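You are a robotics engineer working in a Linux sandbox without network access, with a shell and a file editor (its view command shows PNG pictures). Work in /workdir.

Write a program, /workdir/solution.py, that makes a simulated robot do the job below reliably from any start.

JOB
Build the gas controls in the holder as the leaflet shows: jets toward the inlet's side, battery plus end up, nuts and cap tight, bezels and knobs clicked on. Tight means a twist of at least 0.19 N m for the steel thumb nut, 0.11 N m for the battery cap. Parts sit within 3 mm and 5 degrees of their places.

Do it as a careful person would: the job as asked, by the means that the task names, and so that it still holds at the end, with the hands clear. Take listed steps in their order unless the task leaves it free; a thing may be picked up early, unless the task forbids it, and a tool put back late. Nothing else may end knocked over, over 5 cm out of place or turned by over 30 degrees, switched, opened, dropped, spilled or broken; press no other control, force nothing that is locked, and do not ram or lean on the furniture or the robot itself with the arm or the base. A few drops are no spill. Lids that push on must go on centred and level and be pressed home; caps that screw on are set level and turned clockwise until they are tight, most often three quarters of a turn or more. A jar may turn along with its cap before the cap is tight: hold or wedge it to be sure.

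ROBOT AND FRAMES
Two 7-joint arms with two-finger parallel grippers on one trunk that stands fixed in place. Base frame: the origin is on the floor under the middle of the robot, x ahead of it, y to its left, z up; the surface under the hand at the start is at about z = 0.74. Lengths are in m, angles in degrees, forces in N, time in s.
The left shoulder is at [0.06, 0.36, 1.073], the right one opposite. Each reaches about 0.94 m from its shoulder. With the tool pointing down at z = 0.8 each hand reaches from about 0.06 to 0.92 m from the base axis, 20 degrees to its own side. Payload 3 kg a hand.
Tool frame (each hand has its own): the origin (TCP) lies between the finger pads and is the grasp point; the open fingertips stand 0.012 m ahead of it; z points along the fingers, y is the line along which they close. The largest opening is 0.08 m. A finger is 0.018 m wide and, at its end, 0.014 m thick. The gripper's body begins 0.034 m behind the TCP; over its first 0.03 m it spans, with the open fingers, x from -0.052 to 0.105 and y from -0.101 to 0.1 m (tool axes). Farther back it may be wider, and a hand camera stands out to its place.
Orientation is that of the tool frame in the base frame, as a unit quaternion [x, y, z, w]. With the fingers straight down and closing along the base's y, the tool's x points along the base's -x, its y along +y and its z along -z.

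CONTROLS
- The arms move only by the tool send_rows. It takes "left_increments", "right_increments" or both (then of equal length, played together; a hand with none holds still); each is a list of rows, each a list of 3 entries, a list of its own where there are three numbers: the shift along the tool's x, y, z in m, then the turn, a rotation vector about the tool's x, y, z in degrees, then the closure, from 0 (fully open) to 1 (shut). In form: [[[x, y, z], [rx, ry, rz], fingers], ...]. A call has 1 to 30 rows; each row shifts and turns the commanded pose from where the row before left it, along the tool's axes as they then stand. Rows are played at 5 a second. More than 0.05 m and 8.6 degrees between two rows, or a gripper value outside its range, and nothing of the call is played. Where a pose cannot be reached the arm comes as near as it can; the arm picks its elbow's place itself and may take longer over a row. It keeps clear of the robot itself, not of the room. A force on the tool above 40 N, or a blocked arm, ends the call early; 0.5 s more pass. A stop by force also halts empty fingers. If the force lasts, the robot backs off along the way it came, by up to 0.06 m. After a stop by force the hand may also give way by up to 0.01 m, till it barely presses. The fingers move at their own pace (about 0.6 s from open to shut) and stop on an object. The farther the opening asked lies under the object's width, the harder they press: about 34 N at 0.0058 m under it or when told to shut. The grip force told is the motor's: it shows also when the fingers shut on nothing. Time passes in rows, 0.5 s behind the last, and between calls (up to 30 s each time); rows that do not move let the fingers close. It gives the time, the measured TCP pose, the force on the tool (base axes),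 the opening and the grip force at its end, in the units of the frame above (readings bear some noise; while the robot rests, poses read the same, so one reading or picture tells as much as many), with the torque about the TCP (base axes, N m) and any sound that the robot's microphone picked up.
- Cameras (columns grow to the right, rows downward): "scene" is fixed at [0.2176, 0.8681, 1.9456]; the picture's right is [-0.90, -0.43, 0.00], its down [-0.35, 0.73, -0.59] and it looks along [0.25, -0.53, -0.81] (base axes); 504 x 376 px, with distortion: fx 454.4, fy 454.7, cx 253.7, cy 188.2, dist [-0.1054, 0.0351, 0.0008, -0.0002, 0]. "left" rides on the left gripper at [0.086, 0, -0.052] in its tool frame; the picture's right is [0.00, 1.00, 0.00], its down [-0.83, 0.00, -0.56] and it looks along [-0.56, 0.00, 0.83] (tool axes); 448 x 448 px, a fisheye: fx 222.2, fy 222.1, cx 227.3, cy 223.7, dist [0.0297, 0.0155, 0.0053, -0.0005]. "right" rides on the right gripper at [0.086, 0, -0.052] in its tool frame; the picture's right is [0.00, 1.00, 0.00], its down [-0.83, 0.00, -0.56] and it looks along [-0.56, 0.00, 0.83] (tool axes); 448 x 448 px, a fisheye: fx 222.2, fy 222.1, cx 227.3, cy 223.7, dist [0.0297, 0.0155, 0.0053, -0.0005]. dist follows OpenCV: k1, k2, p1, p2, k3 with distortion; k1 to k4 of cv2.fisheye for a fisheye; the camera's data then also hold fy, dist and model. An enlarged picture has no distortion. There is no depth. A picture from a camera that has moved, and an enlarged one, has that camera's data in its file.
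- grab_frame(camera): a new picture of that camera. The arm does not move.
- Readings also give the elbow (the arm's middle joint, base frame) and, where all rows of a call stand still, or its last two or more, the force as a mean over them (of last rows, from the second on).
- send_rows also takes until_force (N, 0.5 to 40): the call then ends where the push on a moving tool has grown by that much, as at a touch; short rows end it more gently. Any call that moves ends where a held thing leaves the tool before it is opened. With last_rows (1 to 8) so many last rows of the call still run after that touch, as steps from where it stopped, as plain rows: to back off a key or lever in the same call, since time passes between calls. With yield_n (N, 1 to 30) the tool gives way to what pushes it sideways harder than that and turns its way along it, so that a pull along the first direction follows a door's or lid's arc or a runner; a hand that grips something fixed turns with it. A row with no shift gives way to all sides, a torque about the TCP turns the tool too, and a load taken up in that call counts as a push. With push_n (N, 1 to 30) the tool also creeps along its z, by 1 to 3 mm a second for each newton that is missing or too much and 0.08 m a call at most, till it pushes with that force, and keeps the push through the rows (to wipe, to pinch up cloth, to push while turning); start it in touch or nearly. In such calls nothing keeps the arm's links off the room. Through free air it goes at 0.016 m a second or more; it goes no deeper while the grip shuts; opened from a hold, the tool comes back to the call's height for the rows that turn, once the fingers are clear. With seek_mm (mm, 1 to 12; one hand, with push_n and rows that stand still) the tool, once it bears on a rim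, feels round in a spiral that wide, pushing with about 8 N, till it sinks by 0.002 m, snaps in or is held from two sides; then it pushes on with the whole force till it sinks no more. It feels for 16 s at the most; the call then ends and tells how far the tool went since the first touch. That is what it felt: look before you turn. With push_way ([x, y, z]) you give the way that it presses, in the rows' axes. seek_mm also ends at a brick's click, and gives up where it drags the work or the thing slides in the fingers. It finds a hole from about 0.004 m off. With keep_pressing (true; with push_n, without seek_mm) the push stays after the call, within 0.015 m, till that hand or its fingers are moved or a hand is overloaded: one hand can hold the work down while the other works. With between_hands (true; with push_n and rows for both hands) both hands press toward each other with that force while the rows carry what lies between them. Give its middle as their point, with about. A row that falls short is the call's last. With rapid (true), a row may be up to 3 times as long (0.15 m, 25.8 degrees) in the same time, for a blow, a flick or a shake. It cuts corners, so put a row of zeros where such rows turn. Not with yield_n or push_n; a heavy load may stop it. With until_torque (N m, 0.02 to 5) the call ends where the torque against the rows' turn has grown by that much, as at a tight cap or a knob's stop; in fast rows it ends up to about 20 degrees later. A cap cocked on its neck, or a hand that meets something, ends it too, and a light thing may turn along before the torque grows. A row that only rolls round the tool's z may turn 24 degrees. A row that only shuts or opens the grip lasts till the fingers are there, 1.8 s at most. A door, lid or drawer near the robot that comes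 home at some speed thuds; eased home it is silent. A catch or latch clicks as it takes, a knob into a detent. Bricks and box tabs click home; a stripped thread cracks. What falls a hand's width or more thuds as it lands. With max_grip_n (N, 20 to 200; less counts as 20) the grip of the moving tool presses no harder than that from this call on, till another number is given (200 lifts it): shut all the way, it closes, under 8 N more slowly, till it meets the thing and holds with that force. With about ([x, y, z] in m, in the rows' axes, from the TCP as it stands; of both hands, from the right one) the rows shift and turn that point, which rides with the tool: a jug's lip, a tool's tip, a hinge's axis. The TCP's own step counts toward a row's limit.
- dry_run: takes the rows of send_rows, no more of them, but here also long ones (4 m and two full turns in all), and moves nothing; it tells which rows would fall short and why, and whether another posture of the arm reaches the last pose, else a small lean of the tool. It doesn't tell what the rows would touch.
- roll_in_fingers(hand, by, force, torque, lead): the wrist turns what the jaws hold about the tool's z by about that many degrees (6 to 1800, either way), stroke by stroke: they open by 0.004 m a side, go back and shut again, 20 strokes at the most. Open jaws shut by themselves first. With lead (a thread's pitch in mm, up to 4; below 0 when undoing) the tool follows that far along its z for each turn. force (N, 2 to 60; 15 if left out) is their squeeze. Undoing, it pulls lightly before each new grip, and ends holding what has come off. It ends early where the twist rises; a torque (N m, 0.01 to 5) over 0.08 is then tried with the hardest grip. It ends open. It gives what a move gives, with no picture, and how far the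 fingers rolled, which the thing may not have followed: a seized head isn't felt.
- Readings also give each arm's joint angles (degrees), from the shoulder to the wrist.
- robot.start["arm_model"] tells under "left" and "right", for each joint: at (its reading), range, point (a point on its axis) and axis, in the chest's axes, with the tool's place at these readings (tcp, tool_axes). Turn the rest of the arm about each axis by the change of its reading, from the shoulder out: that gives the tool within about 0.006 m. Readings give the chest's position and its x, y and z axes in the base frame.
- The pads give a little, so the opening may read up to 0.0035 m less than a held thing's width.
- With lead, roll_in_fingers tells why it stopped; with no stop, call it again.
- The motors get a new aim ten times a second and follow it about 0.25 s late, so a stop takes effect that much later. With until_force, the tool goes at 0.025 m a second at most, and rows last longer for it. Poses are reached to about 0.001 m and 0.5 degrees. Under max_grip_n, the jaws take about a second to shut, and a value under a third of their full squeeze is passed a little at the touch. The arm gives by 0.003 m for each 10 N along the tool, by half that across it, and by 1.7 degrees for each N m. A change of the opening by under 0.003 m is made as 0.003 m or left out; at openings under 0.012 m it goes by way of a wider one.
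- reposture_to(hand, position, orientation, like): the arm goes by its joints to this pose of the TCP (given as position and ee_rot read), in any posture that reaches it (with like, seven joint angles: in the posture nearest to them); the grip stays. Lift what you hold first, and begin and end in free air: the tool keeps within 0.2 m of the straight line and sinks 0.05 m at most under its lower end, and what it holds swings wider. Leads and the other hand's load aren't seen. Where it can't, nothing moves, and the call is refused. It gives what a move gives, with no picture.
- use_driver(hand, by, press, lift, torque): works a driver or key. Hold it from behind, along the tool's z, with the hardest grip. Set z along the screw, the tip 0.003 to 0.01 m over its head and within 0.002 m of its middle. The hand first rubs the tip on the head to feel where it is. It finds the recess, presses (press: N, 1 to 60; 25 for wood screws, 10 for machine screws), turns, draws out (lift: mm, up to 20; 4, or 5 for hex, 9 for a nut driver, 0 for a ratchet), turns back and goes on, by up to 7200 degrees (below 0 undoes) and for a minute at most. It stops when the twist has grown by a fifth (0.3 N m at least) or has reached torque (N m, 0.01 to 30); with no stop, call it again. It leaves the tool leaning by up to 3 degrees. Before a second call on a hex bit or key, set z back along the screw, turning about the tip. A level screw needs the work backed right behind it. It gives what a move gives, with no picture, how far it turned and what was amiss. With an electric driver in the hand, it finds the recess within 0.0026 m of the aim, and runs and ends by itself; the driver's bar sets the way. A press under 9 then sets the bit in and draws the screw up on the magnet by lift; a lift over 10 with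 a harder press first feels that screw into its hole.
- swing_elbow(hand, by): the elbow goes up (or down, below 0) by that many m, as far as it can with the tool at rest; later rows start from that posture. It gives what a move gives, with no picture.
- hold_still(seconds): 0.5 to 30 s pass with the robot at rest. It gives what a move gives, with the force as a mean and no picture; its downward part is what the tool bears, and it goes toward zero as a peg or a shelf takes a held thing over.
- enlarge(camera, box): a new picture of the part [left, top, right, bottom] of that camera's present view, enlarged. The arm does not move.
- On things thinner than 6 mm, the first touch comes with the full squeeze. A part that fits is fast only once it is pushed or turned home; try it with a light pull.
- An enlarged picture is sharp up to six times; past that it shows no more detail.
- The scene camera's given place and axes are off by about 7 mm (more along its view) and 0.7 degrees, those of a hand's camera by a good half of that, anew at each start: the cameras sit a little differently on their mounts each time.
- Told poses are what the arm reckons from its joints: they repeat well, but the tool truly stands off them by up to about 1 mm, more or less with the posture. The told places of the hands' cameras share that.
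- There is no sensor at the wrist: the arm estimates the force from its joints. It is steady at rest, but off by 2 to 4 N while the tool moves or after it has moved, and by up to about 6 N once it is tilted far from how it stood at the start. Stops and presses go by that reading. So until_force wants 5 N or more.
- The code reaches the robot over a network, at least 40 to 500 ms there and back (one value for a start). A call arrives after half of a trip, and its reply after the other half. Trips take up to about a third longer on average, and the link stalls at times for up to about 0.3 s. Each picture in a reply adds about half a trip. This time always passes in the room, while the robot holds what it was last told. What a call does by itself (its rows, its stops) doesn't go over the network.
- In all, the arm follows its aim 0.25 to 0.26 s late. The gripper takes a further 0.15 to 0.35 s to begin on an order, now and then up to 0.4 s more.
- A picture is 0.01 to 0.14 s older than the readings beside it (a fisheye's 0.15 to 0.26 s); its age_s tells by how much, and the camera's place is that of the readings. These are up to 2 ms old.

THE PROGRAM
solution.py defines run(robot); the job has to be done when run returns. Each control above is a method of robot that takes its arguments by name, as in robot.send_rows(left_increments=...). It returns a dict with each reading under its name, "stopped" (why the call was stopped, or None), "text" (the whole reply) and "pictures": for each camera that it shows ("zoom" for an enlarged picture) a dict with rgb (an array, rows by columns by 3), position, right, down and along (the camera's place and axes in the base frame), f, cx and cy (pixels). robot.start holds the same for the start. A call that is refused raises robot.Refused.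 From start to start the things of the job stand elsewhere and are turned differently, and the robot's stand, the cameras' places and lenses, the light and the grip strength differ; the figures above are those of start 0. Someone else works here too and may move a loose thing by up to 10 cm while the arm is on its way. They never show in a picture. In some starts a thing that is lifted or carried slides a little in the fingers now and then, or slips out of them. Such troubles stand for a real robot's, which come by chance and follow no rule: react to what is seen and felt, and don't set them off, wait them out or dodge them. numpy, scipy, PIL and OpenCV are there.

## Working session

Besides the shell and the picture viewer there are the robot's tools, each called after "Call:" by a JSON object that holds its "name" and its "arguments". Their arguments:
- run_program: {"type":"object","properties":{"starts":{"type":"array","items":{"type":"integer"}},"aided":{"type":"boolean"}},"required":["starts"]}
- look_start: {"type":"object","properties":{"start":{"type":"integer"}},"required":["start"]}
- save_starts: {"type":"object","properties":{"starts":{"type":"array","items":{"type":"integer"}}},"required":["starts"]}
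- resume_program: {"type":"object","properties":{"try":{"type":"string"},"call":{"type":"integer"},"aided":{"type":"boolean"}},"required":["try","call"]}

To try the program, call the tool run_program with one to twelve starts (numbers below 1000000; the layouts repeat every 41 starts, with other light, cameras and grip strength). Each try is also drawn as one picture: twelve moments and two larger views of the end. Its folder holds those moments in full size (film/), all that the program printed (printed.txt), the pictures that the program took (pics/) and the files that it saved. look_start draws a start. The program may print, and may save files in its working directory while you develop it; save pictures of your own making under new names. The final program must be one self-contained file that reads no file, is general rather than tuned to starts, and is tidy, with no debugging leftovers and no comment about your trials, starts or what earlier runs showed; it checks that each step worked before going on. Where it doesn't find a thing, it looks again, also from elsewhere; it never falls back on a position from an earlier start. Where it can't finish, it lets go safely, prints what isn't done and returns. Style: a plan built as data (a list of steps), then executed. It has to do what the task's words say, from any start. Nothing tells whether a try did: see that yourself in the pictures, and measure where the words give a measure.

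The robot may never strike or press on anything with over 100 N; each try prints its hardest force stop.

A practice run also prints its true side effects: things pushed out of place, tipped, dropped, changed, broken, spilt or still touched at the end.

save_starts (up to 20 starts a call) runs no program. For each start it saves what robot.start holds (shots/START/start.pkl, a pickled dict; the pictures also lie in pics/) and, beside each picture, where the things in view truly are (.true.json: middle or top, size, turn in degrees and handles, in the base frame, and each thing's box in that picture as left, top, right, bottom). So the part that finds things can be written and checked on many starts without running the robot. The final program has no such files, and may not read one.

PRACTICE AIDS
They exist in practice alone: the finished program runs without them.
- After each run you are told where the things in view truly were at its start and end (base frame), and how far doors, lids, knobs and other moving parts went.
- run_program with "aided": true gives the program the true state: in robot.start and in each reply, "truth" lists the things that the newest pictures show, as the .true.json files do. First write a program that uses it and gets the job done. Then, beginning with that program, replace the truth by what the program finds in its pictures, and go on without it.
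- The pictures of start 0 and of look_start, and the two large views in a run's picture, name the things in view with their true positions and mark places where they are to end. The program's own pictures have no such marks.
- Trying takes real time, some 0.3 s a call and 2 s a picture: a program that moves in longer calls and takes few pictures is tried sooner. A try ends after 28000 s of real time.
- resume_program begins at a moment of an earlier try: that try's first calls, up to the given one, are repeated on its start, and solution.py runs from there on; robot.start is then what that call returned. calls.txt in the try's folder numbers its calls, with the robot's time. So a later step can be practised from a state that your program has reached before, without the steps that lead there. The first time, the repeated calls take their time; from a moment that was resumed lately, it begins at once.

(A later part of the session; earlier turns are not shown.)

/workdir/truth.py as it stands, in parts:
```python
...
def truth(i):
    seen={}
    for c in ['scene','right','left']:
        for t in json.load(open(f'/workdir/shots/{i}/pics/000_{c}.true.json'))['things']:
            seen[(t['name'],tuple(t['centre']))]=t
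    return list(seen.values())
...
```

```bash
cd /workdir && cat dev/rec.py dev/trace.py dev/go.py dv.py dev/t6.py dev/fake.py dev/lg.py om.py py truth.py
```

```text
import pickle, os, glob, time, traceback, sys
np.set_printoptions(suppress=True, linewidth=200, precision=4)
class Rec:
    """dev: records all replies; can first replay the replies of an earlier try"""
    def __init__(s, robot, replay=None, upto=0):
        s._r = robot; s.log = []; s.Refused = robot.Refused if robot else RuntimeError; s.old = []; s.upto = 0; s.t0 = time.time()
        s.start = robot.start if robot else None; s.states = {}
        if replay:
            s.old = pickle.load(open(replay, 'rb')); s.upto = upto or len(s.old) - 1; s.start = s.unpack(s.old[0][2])
        s.log.append(('start', {}, s.pack(s.start)))
    @staticmethod
    def pack(r):
        r = dict(r); r['pictures'] = {k: {**p, 'rgb': cv2.imencode('.png', p['rgb'])[1]} for k, p in r.get('pictures', {}).items()}; return r
    @staticmethod
    def unpack(r):
        r = dict(r); r['pictures'] = {k: {**p, 'rgb': cv2.imdecode(p['rgb'], 1)} for k, p in r.get('pictures', {}).items()}; return r
    @property
    def n(s): return len(s.log) - 1
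    def __getattr__(s, name):
        def call(**k):
            i = len(s.log)
            if i <= s.upto:
                assert s.old[i][0] == name, f'replay differs at {i}: {s.old[i][0]} vs {name}'
                s.log.append(s.old[i]); return s.unpack(s.old[i][2])
            if s._r is None: raise SystemExit('end of replay')
            r = getattr(s._r, name)(**k); s.log.append((name, k, s.pack(r)))
            return r
        return call
    def mark(s, bench):
        s.states[s.n] = dict(things=[(t.kind.name, t.at.copy(), t.loose) for t in bench.things],
            built={k: bench.things.index(t) for k, t in getattr(bench, 'built', {}).items() if t in bench.things},
            arms=[dict(mount=a.mount, grey=a.grey, aim=a.aim, opening=a.opening, bias=a.bias.copy(), reply={k: v for k, v in a.reply.items() if k != 'pictures'}) for a in bench.arms])
    def save(s, **more):
        if s._r is not None:
            pickle.dump(s.log, open('log.pkl', 'wb')); pickle.dump(s.states, open('states.pkl', 'wb'))
            for k, v in more.items(): pickle.dump(v, open(k + '.pkl', 'wb'))
KINDS = {k.name: k for k in (HOLDER, PEG_BOARD, PLAIN_BOARD, LEAFLET, MANIFOLD, STRIP, *SMALL_PARTS)}
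def restore(robot, run, n, cls=None, offline=False):
    """dev: a bench as it was after call n of a run"""
    d = f'/workdir/runs/{run}/'
    rec = Rec(robot, d + 'log.pkl', n); rec.log = rec.old[:n + 1]
    if offline: rec.upto = len(rec.old) - 1
    states = pickle.load(open(d + 'states.pkl', 'rb')); st = states[n]; rec.states = {k: v for k, v in states.items() if k <= n}
    bench = (cls or Bench)(rec)
    bench.things = [Thing(KINDS[k], at, loose) for k, at, loose in st['things']]; bench.holder = bench.things[0]
    bench.built = {k: bench.things[i] for k, i in st['built'].items()}
    for a, v in zip(bench.arms, st['arms']): a.__dict__.update(v)
    return rec, bench


def dpose(a, b):
    d = inverse(a) @ b
    return '%s mm %s deg' % ((d[:3, 3] * 1000).round(2), np.degrees(rotation_vector(d)).round(2))
def overlay(view, items, scale=1):
    im = cv2.resize(view.rgb[:, :, ::-1].copy(), None, fx=scale, fy=scale, interpolation=cv2.INTER_CUBIC)
    for k, (shape, at, *bl) in enumerate(items):
        p, t = view.outline(shape, at, 1, *bl)
        for u in ((view.project(p) + 0.5) * scale - 0.5 if len(p) else []):
            cv2.circle(im, (int(round(u[0] * 16)), int(round(u[1] * 16))), 14, [(0, 255, 0), (255, 0, 255), (255, 255, 0), (0, 0, 255)][k % 4], -1, cv2.LINE_AA, 4)
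    return im
DEV = {}
def keep(tag, views, items):
    if DEV['rec']._r is not None:
        for i, v in enumerate(views): cv2.imwrite('o_%04d_%s%d.jpg' % (DEV['rec'].n, tag, i), overlay(v, items))
def trace(tag, *a):
    n = DEV['rec'].n
    if tag == 'measure':
        thing, match, views = a
        print(n, 'measure', thing.kind.name, match.thing.middle, 'tilt %.1f sup %.2f like %.2f' % (match.thing.tilt, match.support, match.likeness), dpose(thing.at, match.thing.at))
        keep('m', views, [(thing.shape, match.thing.at)])
    elif tag == 'grasp':
        print(n, tag, a[0].hand, 'err', dpose(a[1], a[0].measured))
    elif tag == 'load':
        arm, views, at, support = a; view = views[0]
        c = arm.held.thing.shape.middle
        pr = view.tool @ inverse(arm.held.tool)
        print(n, 'load gap %.1f sup %.2f' % (arm.gap * 1000, support), 'd', ((apply(at, c) - apply(pr, c)) @ view.tool[:3, :3] * 1000).round(2), np.degrees(rotation_vector(at @ inverse(pr)) @ view.tool[:3, :3]).round(2))
        keep('l', views, [(arm.held.thing.shape, at)])
    elif tag == 'gripped':
        arm = a[1]; th = arm.held.thing
        if DEV.get('more'): arm.look(th.middle if th.kind in SMALL_PARTS else apply(arm.measured, (0.03, 0, 0)), min(th.shape.radius + 0.008, 0.07))
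    elif tag == 'say':
        say(*a)
    elif tag == 'mark':
        if not any(x.held for x in a[0].arms): DEV['rec'].mark(a[0]); print('MARK', n, 't %.0f' % (time.time() - DEV['rec'].t0))
    elif tag in ('fit', 'relocate'):
        t = a[-1]; g = t.hold.thing.at @ t.hold.tool
        print(f'== {n} {tag} {a[0].name if tag == "fit" else t.hold.thing.kind.name} {t.arm.hand} cost {t.cost:.1f} from {t.hold.thing.middle.round(3)} tilt {t.hold.thing.tilt:.0f} hold {(t.hold.tool[:3,3]*1000).round(1)} slant {t.hold.slant} yaw {twist_and_swing(g)[0]:.0f} lean {angle_between(g[:3,2],-UP):.0f} -> {t.tool[:3,3].round(3)} yaw {twist_and_swing(t.tool)[0]:.0f} lean {angle_between(t.tool[:3,2],-UP):.0f}')
    elif tag == 'aim':
        step, base, at, support, views, b = a
        print(n, 'aim', dpose(base.at, at), 'sup %.2f' % support); keep('a', views, [(base.shape, at, b.others(base))])
    elif tag == 'placed':
        print(n, 'placed', a[0].name, dpose(a[1], a[2].at))
    else:
        print(n, tag, *a)
def say(arm, tag, ref=None, w=24):
    r = arm.reply
    print(DEV['rec'].n, tag, 'at', ((arm.measured[:3, 3] - ref[:3, 3]) * 1000).round(2) if ref is not None else '', 'F', arm.read('wrist_force'), 'T', arm.read('ft_torque'), 'gap', arm.gap,
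          [l.replace('the force on the tool changed by as much as was asked; the commanded pose now lies on the row','force').replace('stopped in row','stop')[:w] for l in r['text'].split('\n') if not l.startswith(('left_', 'right_', 't:', 'chest', 'left joints', 'right joints'))])
def run(robot):
    if RESUME: robot, b = restore(robot, *RESUME, Builder)
    else: robot = Rec(robot); b = Builder(robot)
    DEV['rec'] = robot; DEV['more'] = MORE
    out = sys.stdout; sys.stdout = open('full.txt', 'w', buffering=1)
    try:
        if not RESUME:
            b.survey(); print('missing', [k.name for k in b.missing()])
            for t in b.things: print(t.kind.name, t.middle.round(4), 'tilt %.0f yaw %.0f' % (t.tilt, heading(t.at[:3, 0])))
        b.built.setdefault('holder', b.holder); trace('mark', b)
        for step in PLAN[:UPTO]:
            if step.name not in b.built:
                if not b.carry_out(step): print('FAILED', step.name, file=out); break
                trace('mark', b)
    except Exception: traceback.print_exc(file=sys.stdout); traceback.print_exc(limit=-2, file=out)
    sys.stdout = out
    print('built', len(b.built) - 1, 'real %.0f' % (time.time() - robot.t0)); robot.save()
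"""dev helpers: load src modules into one namespace"""
import glob,pickle,sys,os
for _f in sorted(glob.glob('/workdir/src/*.py')):
    exec(compile(open(_f).read(),_f,'exec'),globals())
from mont import mont
from ms import load
from truth import truth,start
np.set_printoptions(suppress=True,linewidth=160,precision=4)
def overlay(view,items,scale=2,crop=None):
    im=cv2.resize(view.rgb[:,:,::-1].copy(),None,fx=scale,fy=scale,interpolation=cv2.INTER_CUBIC)
    for k,(shape,at) in enumerate(items):
        p,t=view.outline(shape,at)
        if not len(p): continue
        for u in (view.project(p)+0.5)*scale-0.5:
            cv2.circle(im,(int(round(u[0]*16)),int(round(u[1]*16))),12,[(0,255,0),(255,0,255),(255,255,0),(0,0,255)][k%4],-1,cv2.LINE_AA,4)
    if crop is not None:
        shape,at=items[0]; u=(view.project(apply(at,shape.middle))+0.5)*scale
        im=cv2.getRectSubPix(im,(crop,crop),tuple(map(float,u)))
    return im
def label(im,s):
    cv2.putText(im,str(s),(3,14),0,0.5,(0,255,255),1); return im
exec(open('/workdir/dev/rec.py').read())
LOGS={}
def logview(run,n,mounts=None):
    """the View of enlarge call n of a run"""
    if run not in LOGS:
        st=pickle.load(open(f'/workdir/runs/{run}/states.pkl','rb')); LOGS[run]=(pickle.load(open(f'/workdir/runs/{run}/log.pkl','rb')),st[min(st)])
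    log,st=LOGS[run]; name,k,r=log[n]; assert name=='enlarge',(n,name)
    h=k['camera']; a=st['arms'][HANDS.index(h)]
    v=View(Rec.unpack(r)['pictures']['zoom'],a['mount'],a['grey']); v.hand=h; v.n=n
    g=[x[2][h+'_finger_gap'] for x in log[:n] if h+'_finger_gap' in x[2]][-1]; v.blockers=gripper(v.tool,g); return v
def logviews(run,a,b):
    logview(run,5); return [logview(run,n) for n in range(a,b+1) if n<len(LOGS[run][0]) and LOGS[run][0][n][0]=='enlarge']
def logthings(run,n):
    st=pickle.load(open(f'/workdir/runs/{run}/states.pkl','rb'))[n]; return [Thing(KINDS[k],at,l) for k,at,l in st['things']]
from dv import *
rec,b=restore(None,'013_start20',366,Builder)
for s in PLAN[:6]: b.built[s.name]=b.built[s.name if s.name=='manifold' else s.name[:-1]+str(int(s.name[-1])-1)] if False else None
b.built={'holder':b.holder,'manifold':[t for t in b.things if t.kind is MANIFOLD][0]}
def desc(t):
    if not t: return None
    g=t.hold.thing.at@t.hold.tool
    return f'{t.arm.hand} cost {t.cost:.2f} hold {(t.hold.tool[:3,3]*1000).round(1)} slant {t.hold.slant} open {t.hold.opening:.3f} pick yaw {twist_and_swing(g)[0]:.0f} lean {angle_between(g[:3,2],-UP):.0f} -> {t.tool[:3,3].round(3)} yaw {twist_and_swing(t.tool)[0]:.0f} lean {angle_between(t.tool[:3,2],-UP):.0f}'
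st=PLAN[6]; th=b.spares(STRIP)[0]
print(desc(plan_fitting(b.arms,th,st,b.target(st),b.others(th))))
for arm in b.arms:
  for h in reachable_holds(arm,th,[0,10,20,30]): 
    if h.tool[2,3]>0.036 and h.tool[2,3]<0.038: print(arm.hand,h.slant,h.tool[:3,3],pick_cost(arm,h,b.others(th)),hand_cost(arm,b.target(st)@h.tool,h.width+0.01,b.others(th)))
from dv import *
class Fake:
    """kinematic stand-in for offline planning tests"""
    Refused=RuntimeError
    def __init__(s,n):
        s.start=start(n); s.T={h:View(s.start['pictures'][h]).told@inverse(CAMERA) for h in HANDS}; s.K={h:Kinematics(s.start,h) for h in HANDS}; s.gap={h:0.08 for h in HANDS}; s.rows=0
    def send_rows(s,**k):
        r={'stopped':None,'text':''}
        for h in HANDS:
            for d,w,c in k.get(h+'_increments',[]):
                assert np.linalg.norm(d)<=0.05 and np.linalg.norm(w)<=8.6,(d,w)
                s.T[h]=s.T[h]@nudge([*d,*np.radians(w)]); s.gap[h]=0.08*(1-c); s.rows+=1
            r[h+'_position']=s.T[h][:3,3]; r[h+'_ee_rot']=Rotation.from_matrix(s.T[h][:3,:3]).as_quat(); r[h+'_finger_gap']=s.gap[h]
            r[h+'_joint angles']=np.degrees(s.K[h].solve([s.T[h]])[0][0])
        return r
import pickle,sys,numpy as np
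np.set_printoptions(suppress=True,linewidth=200,precision=4)
log=pickle.load(open(f'/workdir/runs/{sys.argv[1]}/log.pkl','rb')); a,b=int(sys.argv[2]),int(sys.argv[3])
for i,(n,k,r) in enumerate(log):
    if a<=i<=b and n not in('enlarge','start'):
        h=k.get('hand') or ('left' if 'left_increments' in k else 'right')
        o={x:v for x,v in k.items() if 'increments' not in x and x!='hand'}
        print(i,'%.1f'%r['t'],n,h[0],len(k.get(h+'_increments',[])),o,np.array(r[h+'_position']),'F',np.array(r[h+'_wrist_force']).round(1),'g',r[h+'_finger_gap'],*([np.array(r[h+'_joint angles']).round().astype(int)] if 'q' in sys.argv[4:] else []),r['stopped'] or '', r['text'] if 't' in sys.argv[4:] else '')
import sys,glob,cv2
from mont import *
d=glob.glob(f'runs/{int(sys.argv[1].split(":")[0]):03d}_start{sys.argv[1].split(":")[1] if ":" in sys.argv[1] else "*"}')[0]; a,b=int(sys.argv[2]),int(sys.argv[3]); cols=int(sys.argv[4]) if len(sys.argv)>4 else 4
pat=sys.argv[5] if len(sys.argv)>5 else ''
f=[x for x in sorted(glob.glob(d+f'/o_*_{pat}*.jpg')) if a<=int(x.split('/')[-1].split('_')[1])<=b]
ims=[]
for x in f:
    im=cv2.imread(x); cv2.putText(im,x.split('/')[-1][2:-4],(3,14),0,0.5,(0,255,255),1); ims.append(im)
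print(len(f)); im=mont(ims,cols)
if im.shape[1]>1800: im=cv2.resize(im,None,fx=1800/im.shape[1],fy=1800/im.shape[1],interpolation=cv2.INTER_AREA)
cv2.imwrite('v/a.png',im)
#!/bin/bash
cd /workdir; export PYTHONPATH=/workdir:$PYTHONPATH OMP_NUM_THREADS=1 OPENBLAS_NUM_THREADS=1; exec python3 "$@"
import json,pickle,numpy as np
def truth(i):
    seen={}
    for c in ['scene','right','left']:
        for t in json.load(open(f'/workdir/shots/{i}/pics/000_{c}.true.json'))['things']:
            seen[(t['name'],tuple(t['centre']))]=t
    return list(seen.values())
def start(i): return pickle.load(open(f'/workdir/shots/{i}/start.pkl','rb'))
```

View /workdir/start0/pics/000_scene.png

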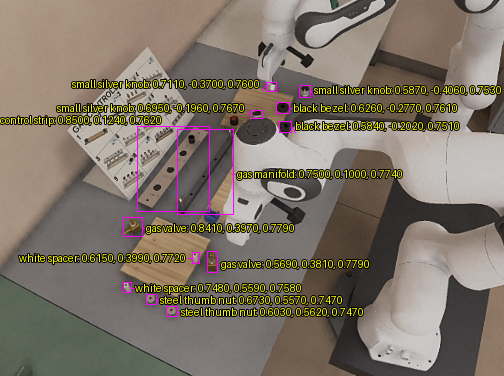

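```bash
cd /workdir && ls runs v | head -80; cat > /tmp/t.py <<'E'
from truth import truth
for s in (9,26,0):
    print(s)
    for t in truth(s): print('  ',{k:v for k,v in t.items() if k not in('box',)})
E
./py /tmp/t.py | cut -c1-200 | head -60
```

```text
runs:
003_start0
004_start0
005_start0
006_start0
007_start0
007_start11
007_start5
008_start0
008_start10
008_start16
008_start5
009_start0
009_start20
010_start20
011_start20
012_start20
013_start20
014_start20
015_start20

v:
a.png
a0.png
a5.png
b.png
o0.txt
9
   {'name': 'gas manifold', 'centre': [0.622, 0.113, 0.774], 'size': [0.344, 0.044, 0.068], 'yaw': -92.0, 'tilt': 0, 'foot_top_z': [0.74, 0.808]}
   {'name': 'control strip', 'centre': [0.747, 0.144, 0.762], 'size': [0.356, 0.058, 0.045], 'yaw': -92.0, 'tilt': 0, 'foot_top_z': [0.74, 0.785]}
   {'name': 'gas valve', 'centre': [0.606, 0.506, 0.793], 'size': [0.024, 0.053, 0.077], 'yaw': -20.0, 'tilt': 0, 'foot_top_z': [0.754, 0.831]}
   {'name': 'gas valve', 'centre': [0.632, 0.65, 0.779], 'size': [0.024, 0.053, 0.077], 'yaw': 30.0, 'tilt': 0, 'foot_top_z': [0.74, 0.817]}
   {'name': 'gas valve', 'centre': [0.768, 0.366, 0.779], 'size': [0.024, 0.053, 0.077], 'yaw': 6.0, 'tilt': 0, 'foot_top_z': [0.74, 0.817]}
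   {'name': 'white spacer', 'centre': [0.763, 0.438, 0.758], 'size': [0.015, 0.014, 0.036], 'yaw': 176.0, 'tilt': 0, 'foot_top_z': [0.74, 0.776]}
   {'name': 'white spacer', 'centre': [0.744, 0.474, 0.758], 'size': [0.015, 0.014, 0.036], 'yaw': -115.0, 'tilt': 0, 'foot_top_z': [0.74, 0.776]}
   {'name': 'teal battery', 'centre': [0.63, -0.363, 0.765], 'size': [0.014, 0.014, 0.05], 'yaw': 56.0, 'tilt': 0, 'foot_top_z': [0.74, 0.79]}
   {'name': 'black bezel', 'centre': [0.49, 0.098, 0.75], 'size': [0.048, 0.048, 0.014], 'yaw': 169.0, 'tilt': 16, 'foot_top_z': [0.736, 0.765]}
   {'name': 'small silver knob', 'centre': [0.446, 0.01, 0.753], 'size': [0.038, 0.038, 0.027], 'yaw': -121.0, 'tilt': 0, 'foot_top_z': [0.74, 0.767]}
   {'name': 'black bezel', 'centre': [0.752, -0.158, 0.747], 'size': [0.048, 0.048, 0.014], 'yaw': -7.0, 'tilt': 0, 'foot_top_z': [0.74, 0.754]}
   {'name': 'small silver knob', 'centre': [0.439, -0.065, 0.753], 'size': [0.038, 0.038, 0.027], 'yaw': -104.0, 'tilt': 0, 'foot_top_z': [0.74, 0.767]}
   {'name': 'black bezel', 'centre': [0.444, -0.232, 0.747], 'size': [0.048, 0.048, 0.014], 'yaw': -31.0, 'tilt': 0, 'foot_top_z': [0.74, 0.754]}
   {'name': 'small silver knob', 'centre': [0.513, -0.106, 0.767], 'size': [0.038, 0.038, 0.027], 'yaw': 82.0, 'tilt': 0, 'foot_top_z': [0.754, 0.781]}
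   {'name': 'steel thumb nut', 'centre': [0.476, 0.411, 0.747], 'size': [0.025, 0.025, 0.015], 'yaw': -40.0, 'tilt': 0, 'foot_top_z': [0.74, 0.755]}
   {'name': 'steel thumb nut', 'centre': [0.536, 0.159, 0.759], 'size': [0.025, 0.025, 0.015], 'yaw': 12.0, 'tilt': 0, 'foot_top_z': [0.752, 0.767]}
26
   {'name': 'gas manifold', 'centre': [0.691, -0.013, 0.774], 'size': [0.344, 0.044, 0.068], 'yaw': -90.0, 'tilt': 0, 'foot_top_z': [0.74, 0.808]}
   {'name': 'control strip', 'centre': [0.778, -0.015, 0.762], 'size': [0.356, 0.058, 0.045], 'yaw': -93.0, 'tilt': 0, 'foot_top_z': [0.74, 0.785]}
   {'name': 'gas valve', 'centre': [0.496, 0.282, 0.779], 'size': [0.024, 0.053, 0.077], 'yaw': -11.0, 'tilt': 0, 'foot_top_z': [0.74, 0.817]}
   {'name': 'gas valve', 'centre': [0.625, 0.479, 0.779], 'size': [0.024, 0.053, 0.077], 'yaw': 124.0, 'tilt': 0, 'foot_top_z': [0.74, 0.817]}
   {'name': 'gas valve', 'centre': [0.565, -0.068, 0.791], 'size': [0.024, 0.053, 0.077], 'yaw': -172.0, 'tilt': 0, 'foot_top_z': [0.752, 0.829]}
   {'name': 'white spacer', 'centre': [0.541, 0.35, 0.758], 'size': [0.015, 0.014, 0.036], 'yaw': 95.0, 'tilt': 0, 'foot_top_z': [0.74, 0.776]}
   {'name': 'white spacer', 'centre': [0.501, 0.362, 0.758], 'size': [0.015, 0.014, 0.036], 'yaw': 49.0, 'tilt': 0, 'foot_top_z': [0.74, 0.776]}
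   {'name': 'teal battery', 'centre': [0.394, -0.215, 0.765], 'size': [0.014, 0.014, 0.05], 'yaw': 57.0, 'tilt': 0, 'foot_top_z': [0.74, 0.79]}
   {'name': 'black bezel', 'centre': [0.697, -0.249, 0.761], 'size': [0.048, 0.048, 0.014], 'yaw': 74.0, 'tilt': 0, 'foot_top_z': [0.754, 0.768]}
   {'name': 'small silver knob', 'centre': [0.623, -0.15, 0.765], 'size': [0.038, 0.038, 0.027], 'yaw': -76.0, 'tilt': 0, 'foot_top_z': [0.752, 0.779]}
   {'name': 'black bezel', 'centre': [0.784, -0.281, 0.747], 'size': [0.048, 0.048, 0.014], 'yaw': 81.0, 'tilt': 0, 'foot_top_z': [0.74, 0.754]}
   {'name': 'small silver knob', 'centre': [0.772, -0.445, 0.762], 'size': [0.038, 0.038, 0.027], 'yaw': -105.0, 'tilt': 34, 'foot_top_z': [0.737, 0.786]}
   {'name': 'black bezel', 'centre': [0.595, -0.513, 0.747], 'size': [0.048, 0.048, 0.014], 'yaw': -120.0, 'tilt': 0, 'foot_top_z': [0.74, 0.754]}
   {'name': 'small silver knob', 'centre': [0.698, -0.486, 0.753], 'size': [0.038, 0.038, 0.027], 'yaw': 127.0, 'tilt': 0, 'foot_top_z': [0.74, 0.767]}
   {'name': 'steel thumb nut', 'centre': [0.851, 0.305, 0.761], 'size': [0.025, 0.025, 0.015], 'yaw': 81.0, 'tilt': 0, 'foot_top_z': [0.754, 0.769]}
   {'name': 'steel thumb nut', 'centre': [0.555, 0.071, 0.759], 'size': [0.025, 0.025, 0.015], 'yaw': -58.0, 'tilt': 0, 'foot_top_z': [0.752, 0.767]}
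0
   {'name': 'gas manifold', 'centre': [0.75, 0.1, 0.774], 'size': [0.344, 0.044, 0.068], 'yaw': -91.0, 'tilt': 0, 'foot_top_z': [0.74, 0.808]}
   {'name': 'control strip', 'centre': [0.85, 0.124, 0.762], 'size': [0.356, 0.058, 0.045], 'yaw': -91.0, 'tilt': 0, 'foot_top_z': [0.74, 0.785]}
   {'name': 'gas valve', 'centre': [0.582, 0.19, 0.779], 'size': [0.024, 0.053, 0.077], 'yaw': -75.0, 'tilt': 0, 'foot_top_z': [0.74, 0.817]}
   {'name': 'gas valve', 'centre': [0.569, 0.381, 0.779], 'size': [0.024, 0.053, 0.077], 'yaw': -159.0, 'tilt': 0, 'foot_top_z': [0.74, 0.817]}
   {'name': 'gas valve', 'centre': [0.841, 0.397, 0.779], 'size': [0.024, 0.053, 0.077], 'yaw': -25.0, 'tilt': 0, 'foot_top_z': [0.74, 0.817]}
   {'name': 'white spacer', 'centre': [0.748, 0.559, 0.758], 'size': [0.015, 0.014, 0.036], 'yaw': -175.0, 'tilt': 0, 'foot_top_z': [0.74, 0.776]}
   {'name': 'white spacer', 'centre': [0.615, 0.399, 0.772], 'size': [0.015, 0.014, 0.036], 'yaw': 92.0, 'tilt': 0, 'foot_top_z': [0.754, 0.79]}
   {'name': 'teal battery', 'centre': [0.474, -0.168, 0.765], 'size': [0.014, 0.014, 0.05], 'yaw': 164.0, 'tilt': 0, 'foot_top_z': [0.74, 0.79]}
   {'name': 'black bezel', 'centre': [0.584, -0.202, 0.751], 'size': [0.048, 0.048, 0.014], 'yaw': 80.0, 'tilt': 20, 'foot_top_z': [0.734, 0.767]}
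   {'name': 'small silver knob', 'centre': [0.587, -0.406, 0.753], 'size': [0.038, 0.038, 0.027], 'yaw': -74.0, 'tilt': 0, 'foot_top_z': [0.74, 0.767]}
   {'name': 'black bezel', 'centre': [0.626, -0.277, 0.761], 'size': [0.048, 0.048, 0.014], 'yaw': -7.0, 'tilt': 0, 'foot_top_z': [0.754, 0.768]}
   {'name': 'small silver knob', 'centre': [0.695, -0.196, 0.767], 'size': [0.038, 0.038, 0.027], 'yaw': -172.0, 'tilt': 0, 'foot_top_z': [0.754, 0.781]}
   {'name': 'black bezel', 'centre': [0.586, -0.062, 0.75], 'size': [0.048, 0.048, 0.014], 'yaw': 46.0, 'tilt': 14, 'foot_top_z': [0.735, 0.765]}
   {'name': 'small silver knob', 'centre': [0.711, -0.37, 0.76], 'size': [0.038, 0.038, 0.027], 'yaw': 170.0, 'tilt': 25, 'foot_top_z': [0.738, 0.782]}
   {'name': 'steel thumb nut', 'centre': [0.673, 0.557, 0.747], 'size': [0.025, 0.025, 0.015], 'yaw': 66.0, 'tilt': 0, 'foot_top_z': [0.74, 0.755]}
   {'name': 'steel thumb nut', 'centre': [0.603, 0.562, 0.747], 'size': [0.025, 0.025, 0.015], 'yaw': 17.0, 'tilt': 0, 'foot_top_z': [0.74, 0.755]}
```

```bash
cd /workdir && ./mkgo None 99 1
```

```text
1853 solution.py
```

Call:
{"name": "run_program", "arguments": {"starts": [9,26]}}

```text
start 9: the program ran to its end; ended at 1354 s after 665 calls; force stops 0; side effects: cf spacer1 is still touched; picture: runs/016_start9/film.png
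truly, at the start (base frame, m): gas manifold middle [0.622, 0.113, 0.774], turned -92.0 degrees; control strip middle [0.747, 0.144, 0.762], turned -92.0 degrees; gas valve middle [0.606, 0.506, 0.793], turned -20.0 degrees; gas valve middle [0.632, 0.65, 0.779], turned 30.0 degrees; gas valve middle [0.768, 0.366, 0.779], turned 6.0 degrees; white spacer middle [0.763, 0.438, 0.758], turned 176.0 degrees; white spacer middle [0.744, 0.474, 0.758], turned -115.0 degrees; teal battery middle [0.63, -0.363, 0.765], turned 56.0 degrees; black bezel middle [0.49, 0.098, 0.75], turned 169.0 degrees; small silver knob middle [0.446, 0.01, 0.753], turned -121.0 degrees; black bezel middle [0.752, -0.158, 0.747], turned -7.0 degrees; small silver knob middle [0.439, -0.065, 0.753], turned -104.0 degrees; black bezel middle [0.444, -0.232, 0.747], turned -31.0 degrees; small silver knob middle [0.513, -0.106, 0.767], turned 82.0 degrees; steel thumb nut middle [0.476, 0.411, 0.747], turned -40.0 degrees; steel thumb nut middle [0.536, 0.159, 0.759], turned 12.0 degrees
truly, at the end (base frame, m): gas manifold middle [0.551, 0.138, 0.801], turned -90.0 degrees; control strip middle [0.747, 0.144, 0.762], turned -92.0 degrees; gas valve middle [0.55, 0.242, 0.812], turned -90.0 degrees; gas valve middle [0.551, 0.162, 0.812], turned -91.0 degrees; gas valve middle [0.551, 0.082, 0.812], turned -90.0 degrees; white spacer middle [0.539, 0.298, 0.805], turned -97.0 degrees; white spacer middle [0.538, 0.298, 0.867], turned -54.0 degrees; teal battery middle [0.63, -0.363, 0.765], turned 56.0 degrees; black bezel middle [0.329, -0.181, 0.747], turned 122.0 degrees; small silver knob middle [0.446, 0.01, 0.753], turned -121.0 degrees; black bezel middle [0.752, -0.158, 0.747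], turned -7.0 degrees; small silver knob middle [0.439, -0.065, 0.753], turned -104.0 degrees; black bezel middle [0.444, -0.232, 0.747], turned -31.0 degrees; small silver knob middle [0.513, -0.106, 0.767], turned 82.0 degrees; steel thumb nut middle [0.476, 0.411, 0.747], turned -40.0 degrees; steel thumb nut middle [0.359, 0.177, 0.747], turned -22.0 degrees
FAILED spacer 1
built 4 real 1362

start 26: the program ran to its end; ended at 798 s after 363 calls; force stops 0; side effects: none; picture: runs/016_start26/film.png
truly, at the start (base frame, m): gas manifold middle [0.691, -0.013, 0.774], turned -90.0 degrees; control strip middle [0.778, -0.015, 0.762], turned -93.0 degrees; gas valve middle [0.496, 0.282, 0.779], turned -11.0 degrees; gas valve middle [0.625, 0.479, 0.779], turned 124.0 degrees; gas valve middle [0.565, -0.068, 0.791], turned -172.0 degrees; white spacer middle [0.541, 0.35, 0.758], turned 95.0 degrees; white spacer middle [0.501, 0.362, 0.758], turned 49.0 degrees; teal battery middle [0.394, -0.215, 0.765], turned 57.0 degrees; black bezel middle [0.697, -0.249, 0.761], turned 74.0 degrees; small silver knob middle [0.623, -0.15, 0.765], turned -76.0 degrees; black bezel middle [0.784, -0.281, 0.747], turned 81.0 degrees; small silver knob middle [0.772, -0.445, 0.762], turned -105.0 degrees; black bezel middle [0.595, -0.513, 0.747], turned -120.0 degrees; small silver knob middle [0.698, -0.486, 0.753], turned 127.0 degrees; steel thumb nut middle [0.851, 0.305, 0.761], turned 81.0 degrees; steel thumb nut middle [0.555, 0.071, 0.759], turned -58.0 degrees
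truly, at the end (base frame, m): gas manifold middle [0.601, -0.014, 0.801], turned -90.0 degrees; control strip middle [0.778, -0.015, 0.762], turned -93.0 degrees; gas valve middle [0.6, 0.011, 0.812], turned -91.0 degrees; gas valve middle [0.6, -0.069, 0.812], turned -90.0 degrees; gas valve middle [0.601, 0.091, 0.812], turned -90.0 degrees; white spacer middle [0.588, 0.147, 0.805], turned -174.0 degrees; white spacer middle [0.501, 0.362, 0.758], turned 49.0 degrees; teal battery middle [0.394, -0.215, 0.765], turned 57.0 degrees; black bezel middle [0.697, -0.249, 0.761], turned 74.0 degrees; small silver knob middle [0.439, -0.091, 0.753], turned -75.0 degrees; black bezel middle [0.784, -0.281, 0.747], turned 81.0 degrees; small silver knob middle [0.772, -0.445, 0.762], turned -105.0 degrees; black bezel middle [0.595, -0.513, 0.747], turned -120.0 degrees; small silver knob middle [0.698, -0.486, 0.753], turned 127.0 degrees; steel thumb nut middle [0.851, 0.305, 0.761], turned 81.0 degrees; steel thumb nut middle [0.379, 0.027, 0.747], turned -2.0 degrees
FAILED spacer 2
built 5 real 731
```

```bash
cd /workdir && grep -v MARK runs/016_start26/full.txt | cut -c1-210 | tail -n +22 | head -120
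```

```text
knob [ 0.6972 -0.4843  0.7521] tilt 4 yaw 127
nut [ 0.949  -0.3122  0.7483] tilt 96 yaw 111
knob [ 0.7708 -0.4426  0.7605] tilt 34 yaw -105
bezel [ 0.5916 -0.5123  0.7469] tilt 0 yaw -127
== 137 relocate valve left cost 0.3 from [ 0.562 -0.067  0.791] tilt 0 hold [ 0.8  0.  42. ] slant 0.0 yaw -82 lean 0 -> [0.428 0.124 0.796] yaw -30 lean 0
142 measure valve [ 0.564  -0.0678  0.7904] tilt 0.3 sup 0.62 like 0.91 [-1.61  1.04 -0.18] mm [ 0.15 -0.35 -0.52] deg
146 grasp left err [-0.5   0.02 -0.01] mm [-0.31 -0.18  0.13] deg
157 measure valve [0.4369 0.1183 0.7788] tilt 0.2 sup 0.62 like 0.98 [ 0.08 -0.23  0.56] mm [-0.17 -0.12 -0.2 ] deg
== 157 relocate knob right cost 1.2 from [ 0.62  -0.15   0.765] tilt 1 hold [ 0.  0. 18.] slant 0.0 yaw 31 lean 1 -> [ 0.438 -0.091  0.758] yaw 30 lean 0
162 measure knob [ 0.6217 -0.1493  0.7663] tilt 0.3 sup 0.50 like 0.95 [-0.02  1.1   1.56] mm [-0.75  0.58 -1.55] deg
166 grasp right err [0.09 0.21 0.62] mm [-0.06  0.22 -0.03] deg
177 measure knob [ 0.4374 -0.0902  0.754 ] tilt 0.2 sup 0.55 like 0.97 [-0.62  0.18  1.22] mm [0.11 0.16 0.49] deg
== 177 fit manifold left cost 2.0 from [ 0.689 -0.013  0.773] tilt 0 hold [ 0.   0.  16.5] slant 0 yaw -90 lean 0 -> [ 0.588 -0.012  0.783] yaw -90 lean 0
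186 aim [ 1.58 -0.    0.17] mm [0.   0.   0.12] deg sup 0.53
190 measure manifold [ 0.6907 -0.0131  0.7738] tilt 0.7 sup 0.65 like 1.00 [-0.51  1.67  0.53] mm [-0.61  0.22  0.09] deg
194 grasp left err [-0.86  0.33 -0.19] mm [-0.24  0.08 -0.07] deg
199 load gap 19.9 sup 0.77 d [-0.62  0.35  0.47] [0.32 0.1  0.07]
202 load gap 19.9 sup 0.78 d [-0.07  0.04  0.09] [ 0.18 -0.05 -0.  ]
206 entry at [-0.2   0.74 16.54] F [ 0.2  0.7 -5.4] T [-0.04  0.04  0.01] gap 0.0199 []
207 p7 at [ 0.6  -0.16 -0.36] F [-0.5 -0.7 -2.5] T [ 0.12 -0.08 -0.07] gap 0.0199 ['stop 15 (left hand): for']
215 measure manifold [ 0.6006 -0.0136  0.8007] tilt 0.2 sup 0.77 like 1.00 [-0.01  0.72 -0.29] mm [ 0.17  0.17 -0.2 ] deg
215 placed manifold [ 0.04  0.66 -0.38] mm [ 0.   0.  -0.2] deg
== 215 relocate nut right cost 3.4 from [0.553 0.07  0.76 ] tilt 0 hold [ 0.  0. 15.] slant 0.0 yaw 4 lean 0 -> [0.378 0.027 0.755] yaw 60 lean 0
220 measure nut [0.5537 0.0716 0.7599] tilt 4.2 sup 0.64 like 0.99 [ 1.17 -0.43  0.06] mm [-2.5   2.84 -0.11] deg
224 grasp right err [-0.14 -0.01 -0.6 ] mm [-0.06  0.19  0.01] deg
237 measure nut [0.378  0.0277 0.7482] tilt 4.2 sup 0.73 like 0.95 [ 0.98 -0.68  0.76] mm [-4.17  0.32 -0.87] deg
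== 237 fit valve 1 left cost 0.2 from [0.437 0.118 0.779] tilt 0 hold [ 0.8  0.  42. ] slant 0 yaw -30 lean 0 -> [0.589 0.091 0.829] yaw -0 lean 0
242 aim [ 0.37 -0.72  0.78] mm [0. 0. 0.] deg sup 0.78
246 measure valve [0.4372 0.1183 0.7784] tilt 0.3 sup 0.63 like 0.98 [-0.01  0.16 -0.36] mm [-0.23 -0.13  0.09] deg
250 grasp left err [-0.34 -0.58  0.1 ] mm [ 0.05 -0.25 -0.03] deg
255 load gap 6.2 sup 0.69 d [-0.04  0.35  0.11] [ 0.1   0.58 -0.54]
259 entry at [-0.19  0.08 15.5 ] F [-0.7  0.6  0. ] T [-0.05 -0.12  0.05] gap 0.0062 []
260 p7 at [ 0.61 -0.42 -0.1 ] F [-0.2  0.5  0.9] T [ 0.03 -0.06  0.02] gap 0.0062 ['stop 14 (left hand): for']
266 measure valve [0.6006 0.0907 0.8119] tilt 0.1 sup 0.61 like 0.96 [0.44 0.22 0.29] mm [-0.11 -0.05 -0.12] deg
266 placed valve 1 [0.41 0.26 0.28] mm [-0.   -0.   -0.11] deg
== 266 fit valve 2 right cost 0.3 from [0.495 0.281 0.779] tilt 0 hold [ 0.8  0.  42. ] slant 0 yaw 78 lean 0 -> [0.588 0.01  0.829] yaw -0 lean 0
271 aim [-1.59 -0.81  1.12] mm [0. 0. 0.] deg sup 0.60
277 measure valve [0.4947 0.2834 0.7782] tilt 0.2 sup 0.47 like 0.83 [-1.04  2.2  -1.15] mm [-0.02  0.14  0.53] deg
281 grasp right err [-0.13 -0.72 -0.09] mm [-0.03 -0.32 -0.2 ] deg
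286 load gap 6.2 sup 0.61 d [0.5  0.78 0.33] [ 0.01  0.86 -1.01]
290 entry at [-0.34 -0.32 15.74] F [ 2.  -0.1  0. ] T [0.09 0.33 0.  ] gap 0.0062 []
291 p7 at [ 0.06 -1.12 -0.26] F [1.6 0.  2.7] T [0.14 0.22 0.15] gap 0.0062 ['stop 14 (right hand): fo']
297 measure valve [0.5985 0.0123 0.8122] tilt 0.3 sup 0.52 like 0.96 [ 0.35 -0.79 -0.44] mm [-0.28  0.18 -0.13] deg
297 placed valve 2 [ 0.43 -0.72 -0.36] mm [-0.    0.   -0.25] deg
== 297 fit valve 3 left cost 0.9 from [0.623 0.478 0.779] tilt 0 hold [ 0.8  0.  42. ] slant 0 yaw 34 lean 0 -> [ 0.587 -0.068  0.83 ] yaw 180 lean 0
302 aim [ 1.68  1.15 -1.58] mm [0. 0. 0.] deg sup 0.79
307 measure valve [0.6251 0.4782 0.7785] tilt 0.1 sup 0.57 like 0.93 [-1.15 -1.52 -0.51] mm [-0.16  0.14  0.2 ] deg
311 grasp left err [-0.06  0.36 -0.08] mm [ 0.29 -0.15  0.37] deg
318 load gap 6.2 sup 0.53 d [ 0.43  0.35 -0.44] [-0.   -0.11  0.21]
322 entry at [ 0.28 -0.34 15.41] F [-0.5  0.9 -0.5] T [-0.09 -0.17 -0.11] gap 0.0062 []
323 p7 at [ 0.18 -0.34  0.21] F [-1.7  0.7  0.5] T [ 0.01 -0.17 -0.03] gap 0.0062 ['stop 14 (left hand): for']
329 measure valve [ 0.5999 -0.0694  0.8112] tilt 0.1 sup 0.60 like 0.84 [0.52 0.08 0.08] mm [ 0.11 -0.01  0.49] deg
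329 placed valve 3 [0.51 0.05 0.1 ] mm [-0.   -0.    0.47] deg
== 329 fit spacer 1 left cost 0.8 from [0.539 0.35  0.759] tilt 1 hold [ 0.  0. 25.] slant 0 yaw -0 lean 1 -> [0.589 0.146 0.812] yaw 90 lean 0
336 aim [ 0.47 -0.9   0.14] mm [0. 0. 0.] deg sup 0.73
340 measure spacer [0.5407 0.3495 0.7579] tilt 0.2 sup 0.82 like 0.84 [ 2.35 -0.83 -0.75] mm [-0.76 -0.96 -1.11] deg
344 grasp left err [-0.32 -0.05 -0.25] mm [-0.   -0.11  0.42] deg
349 load gap 14.5 sup 0.68 d [-1.67  0.34  0.81] [ 0.01  1.09 -1.48]
353 entry at [-0.53  0.71 48.09] F [-0.9 -0.6 -0.4] T [-0.03 -0.2   0.06] gap 0.0145 []
355 p7 at [ 0.07 -0.09 -0.01] F [-0.5  0.6  1.1] T [-0.12 -0.21  0.02] gap 0.0145 ['stop 5 (left hand): forc']
363 measure spacer [0.5876 0.1462 0.8047] tilt 0.4 sup 0.87 like 0.71 [ 0.72  0.44 -0.36] mm [-0.13 -0.37 -0.06] deg
363 placed spacer 1 [-0.5  -0.5  -0.32] mm [  0.    -0.   179.94] deg
spacer 2: no way to take a spacer was found
spacer 2: no way to take a spacer was found
spacer 2: no way to take a spacer was found
spacer 2: no way to take a spacer was found
spacer 2: no way to take a spacer was found
spacer 2: no way to take a spacer was found
spacer 2: no way to take a spacer was found
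spacer 2: no way to take a spacer was found
spacer 2: no way to take a spacer was found
spacer 2: no way to take a spacer was found
```

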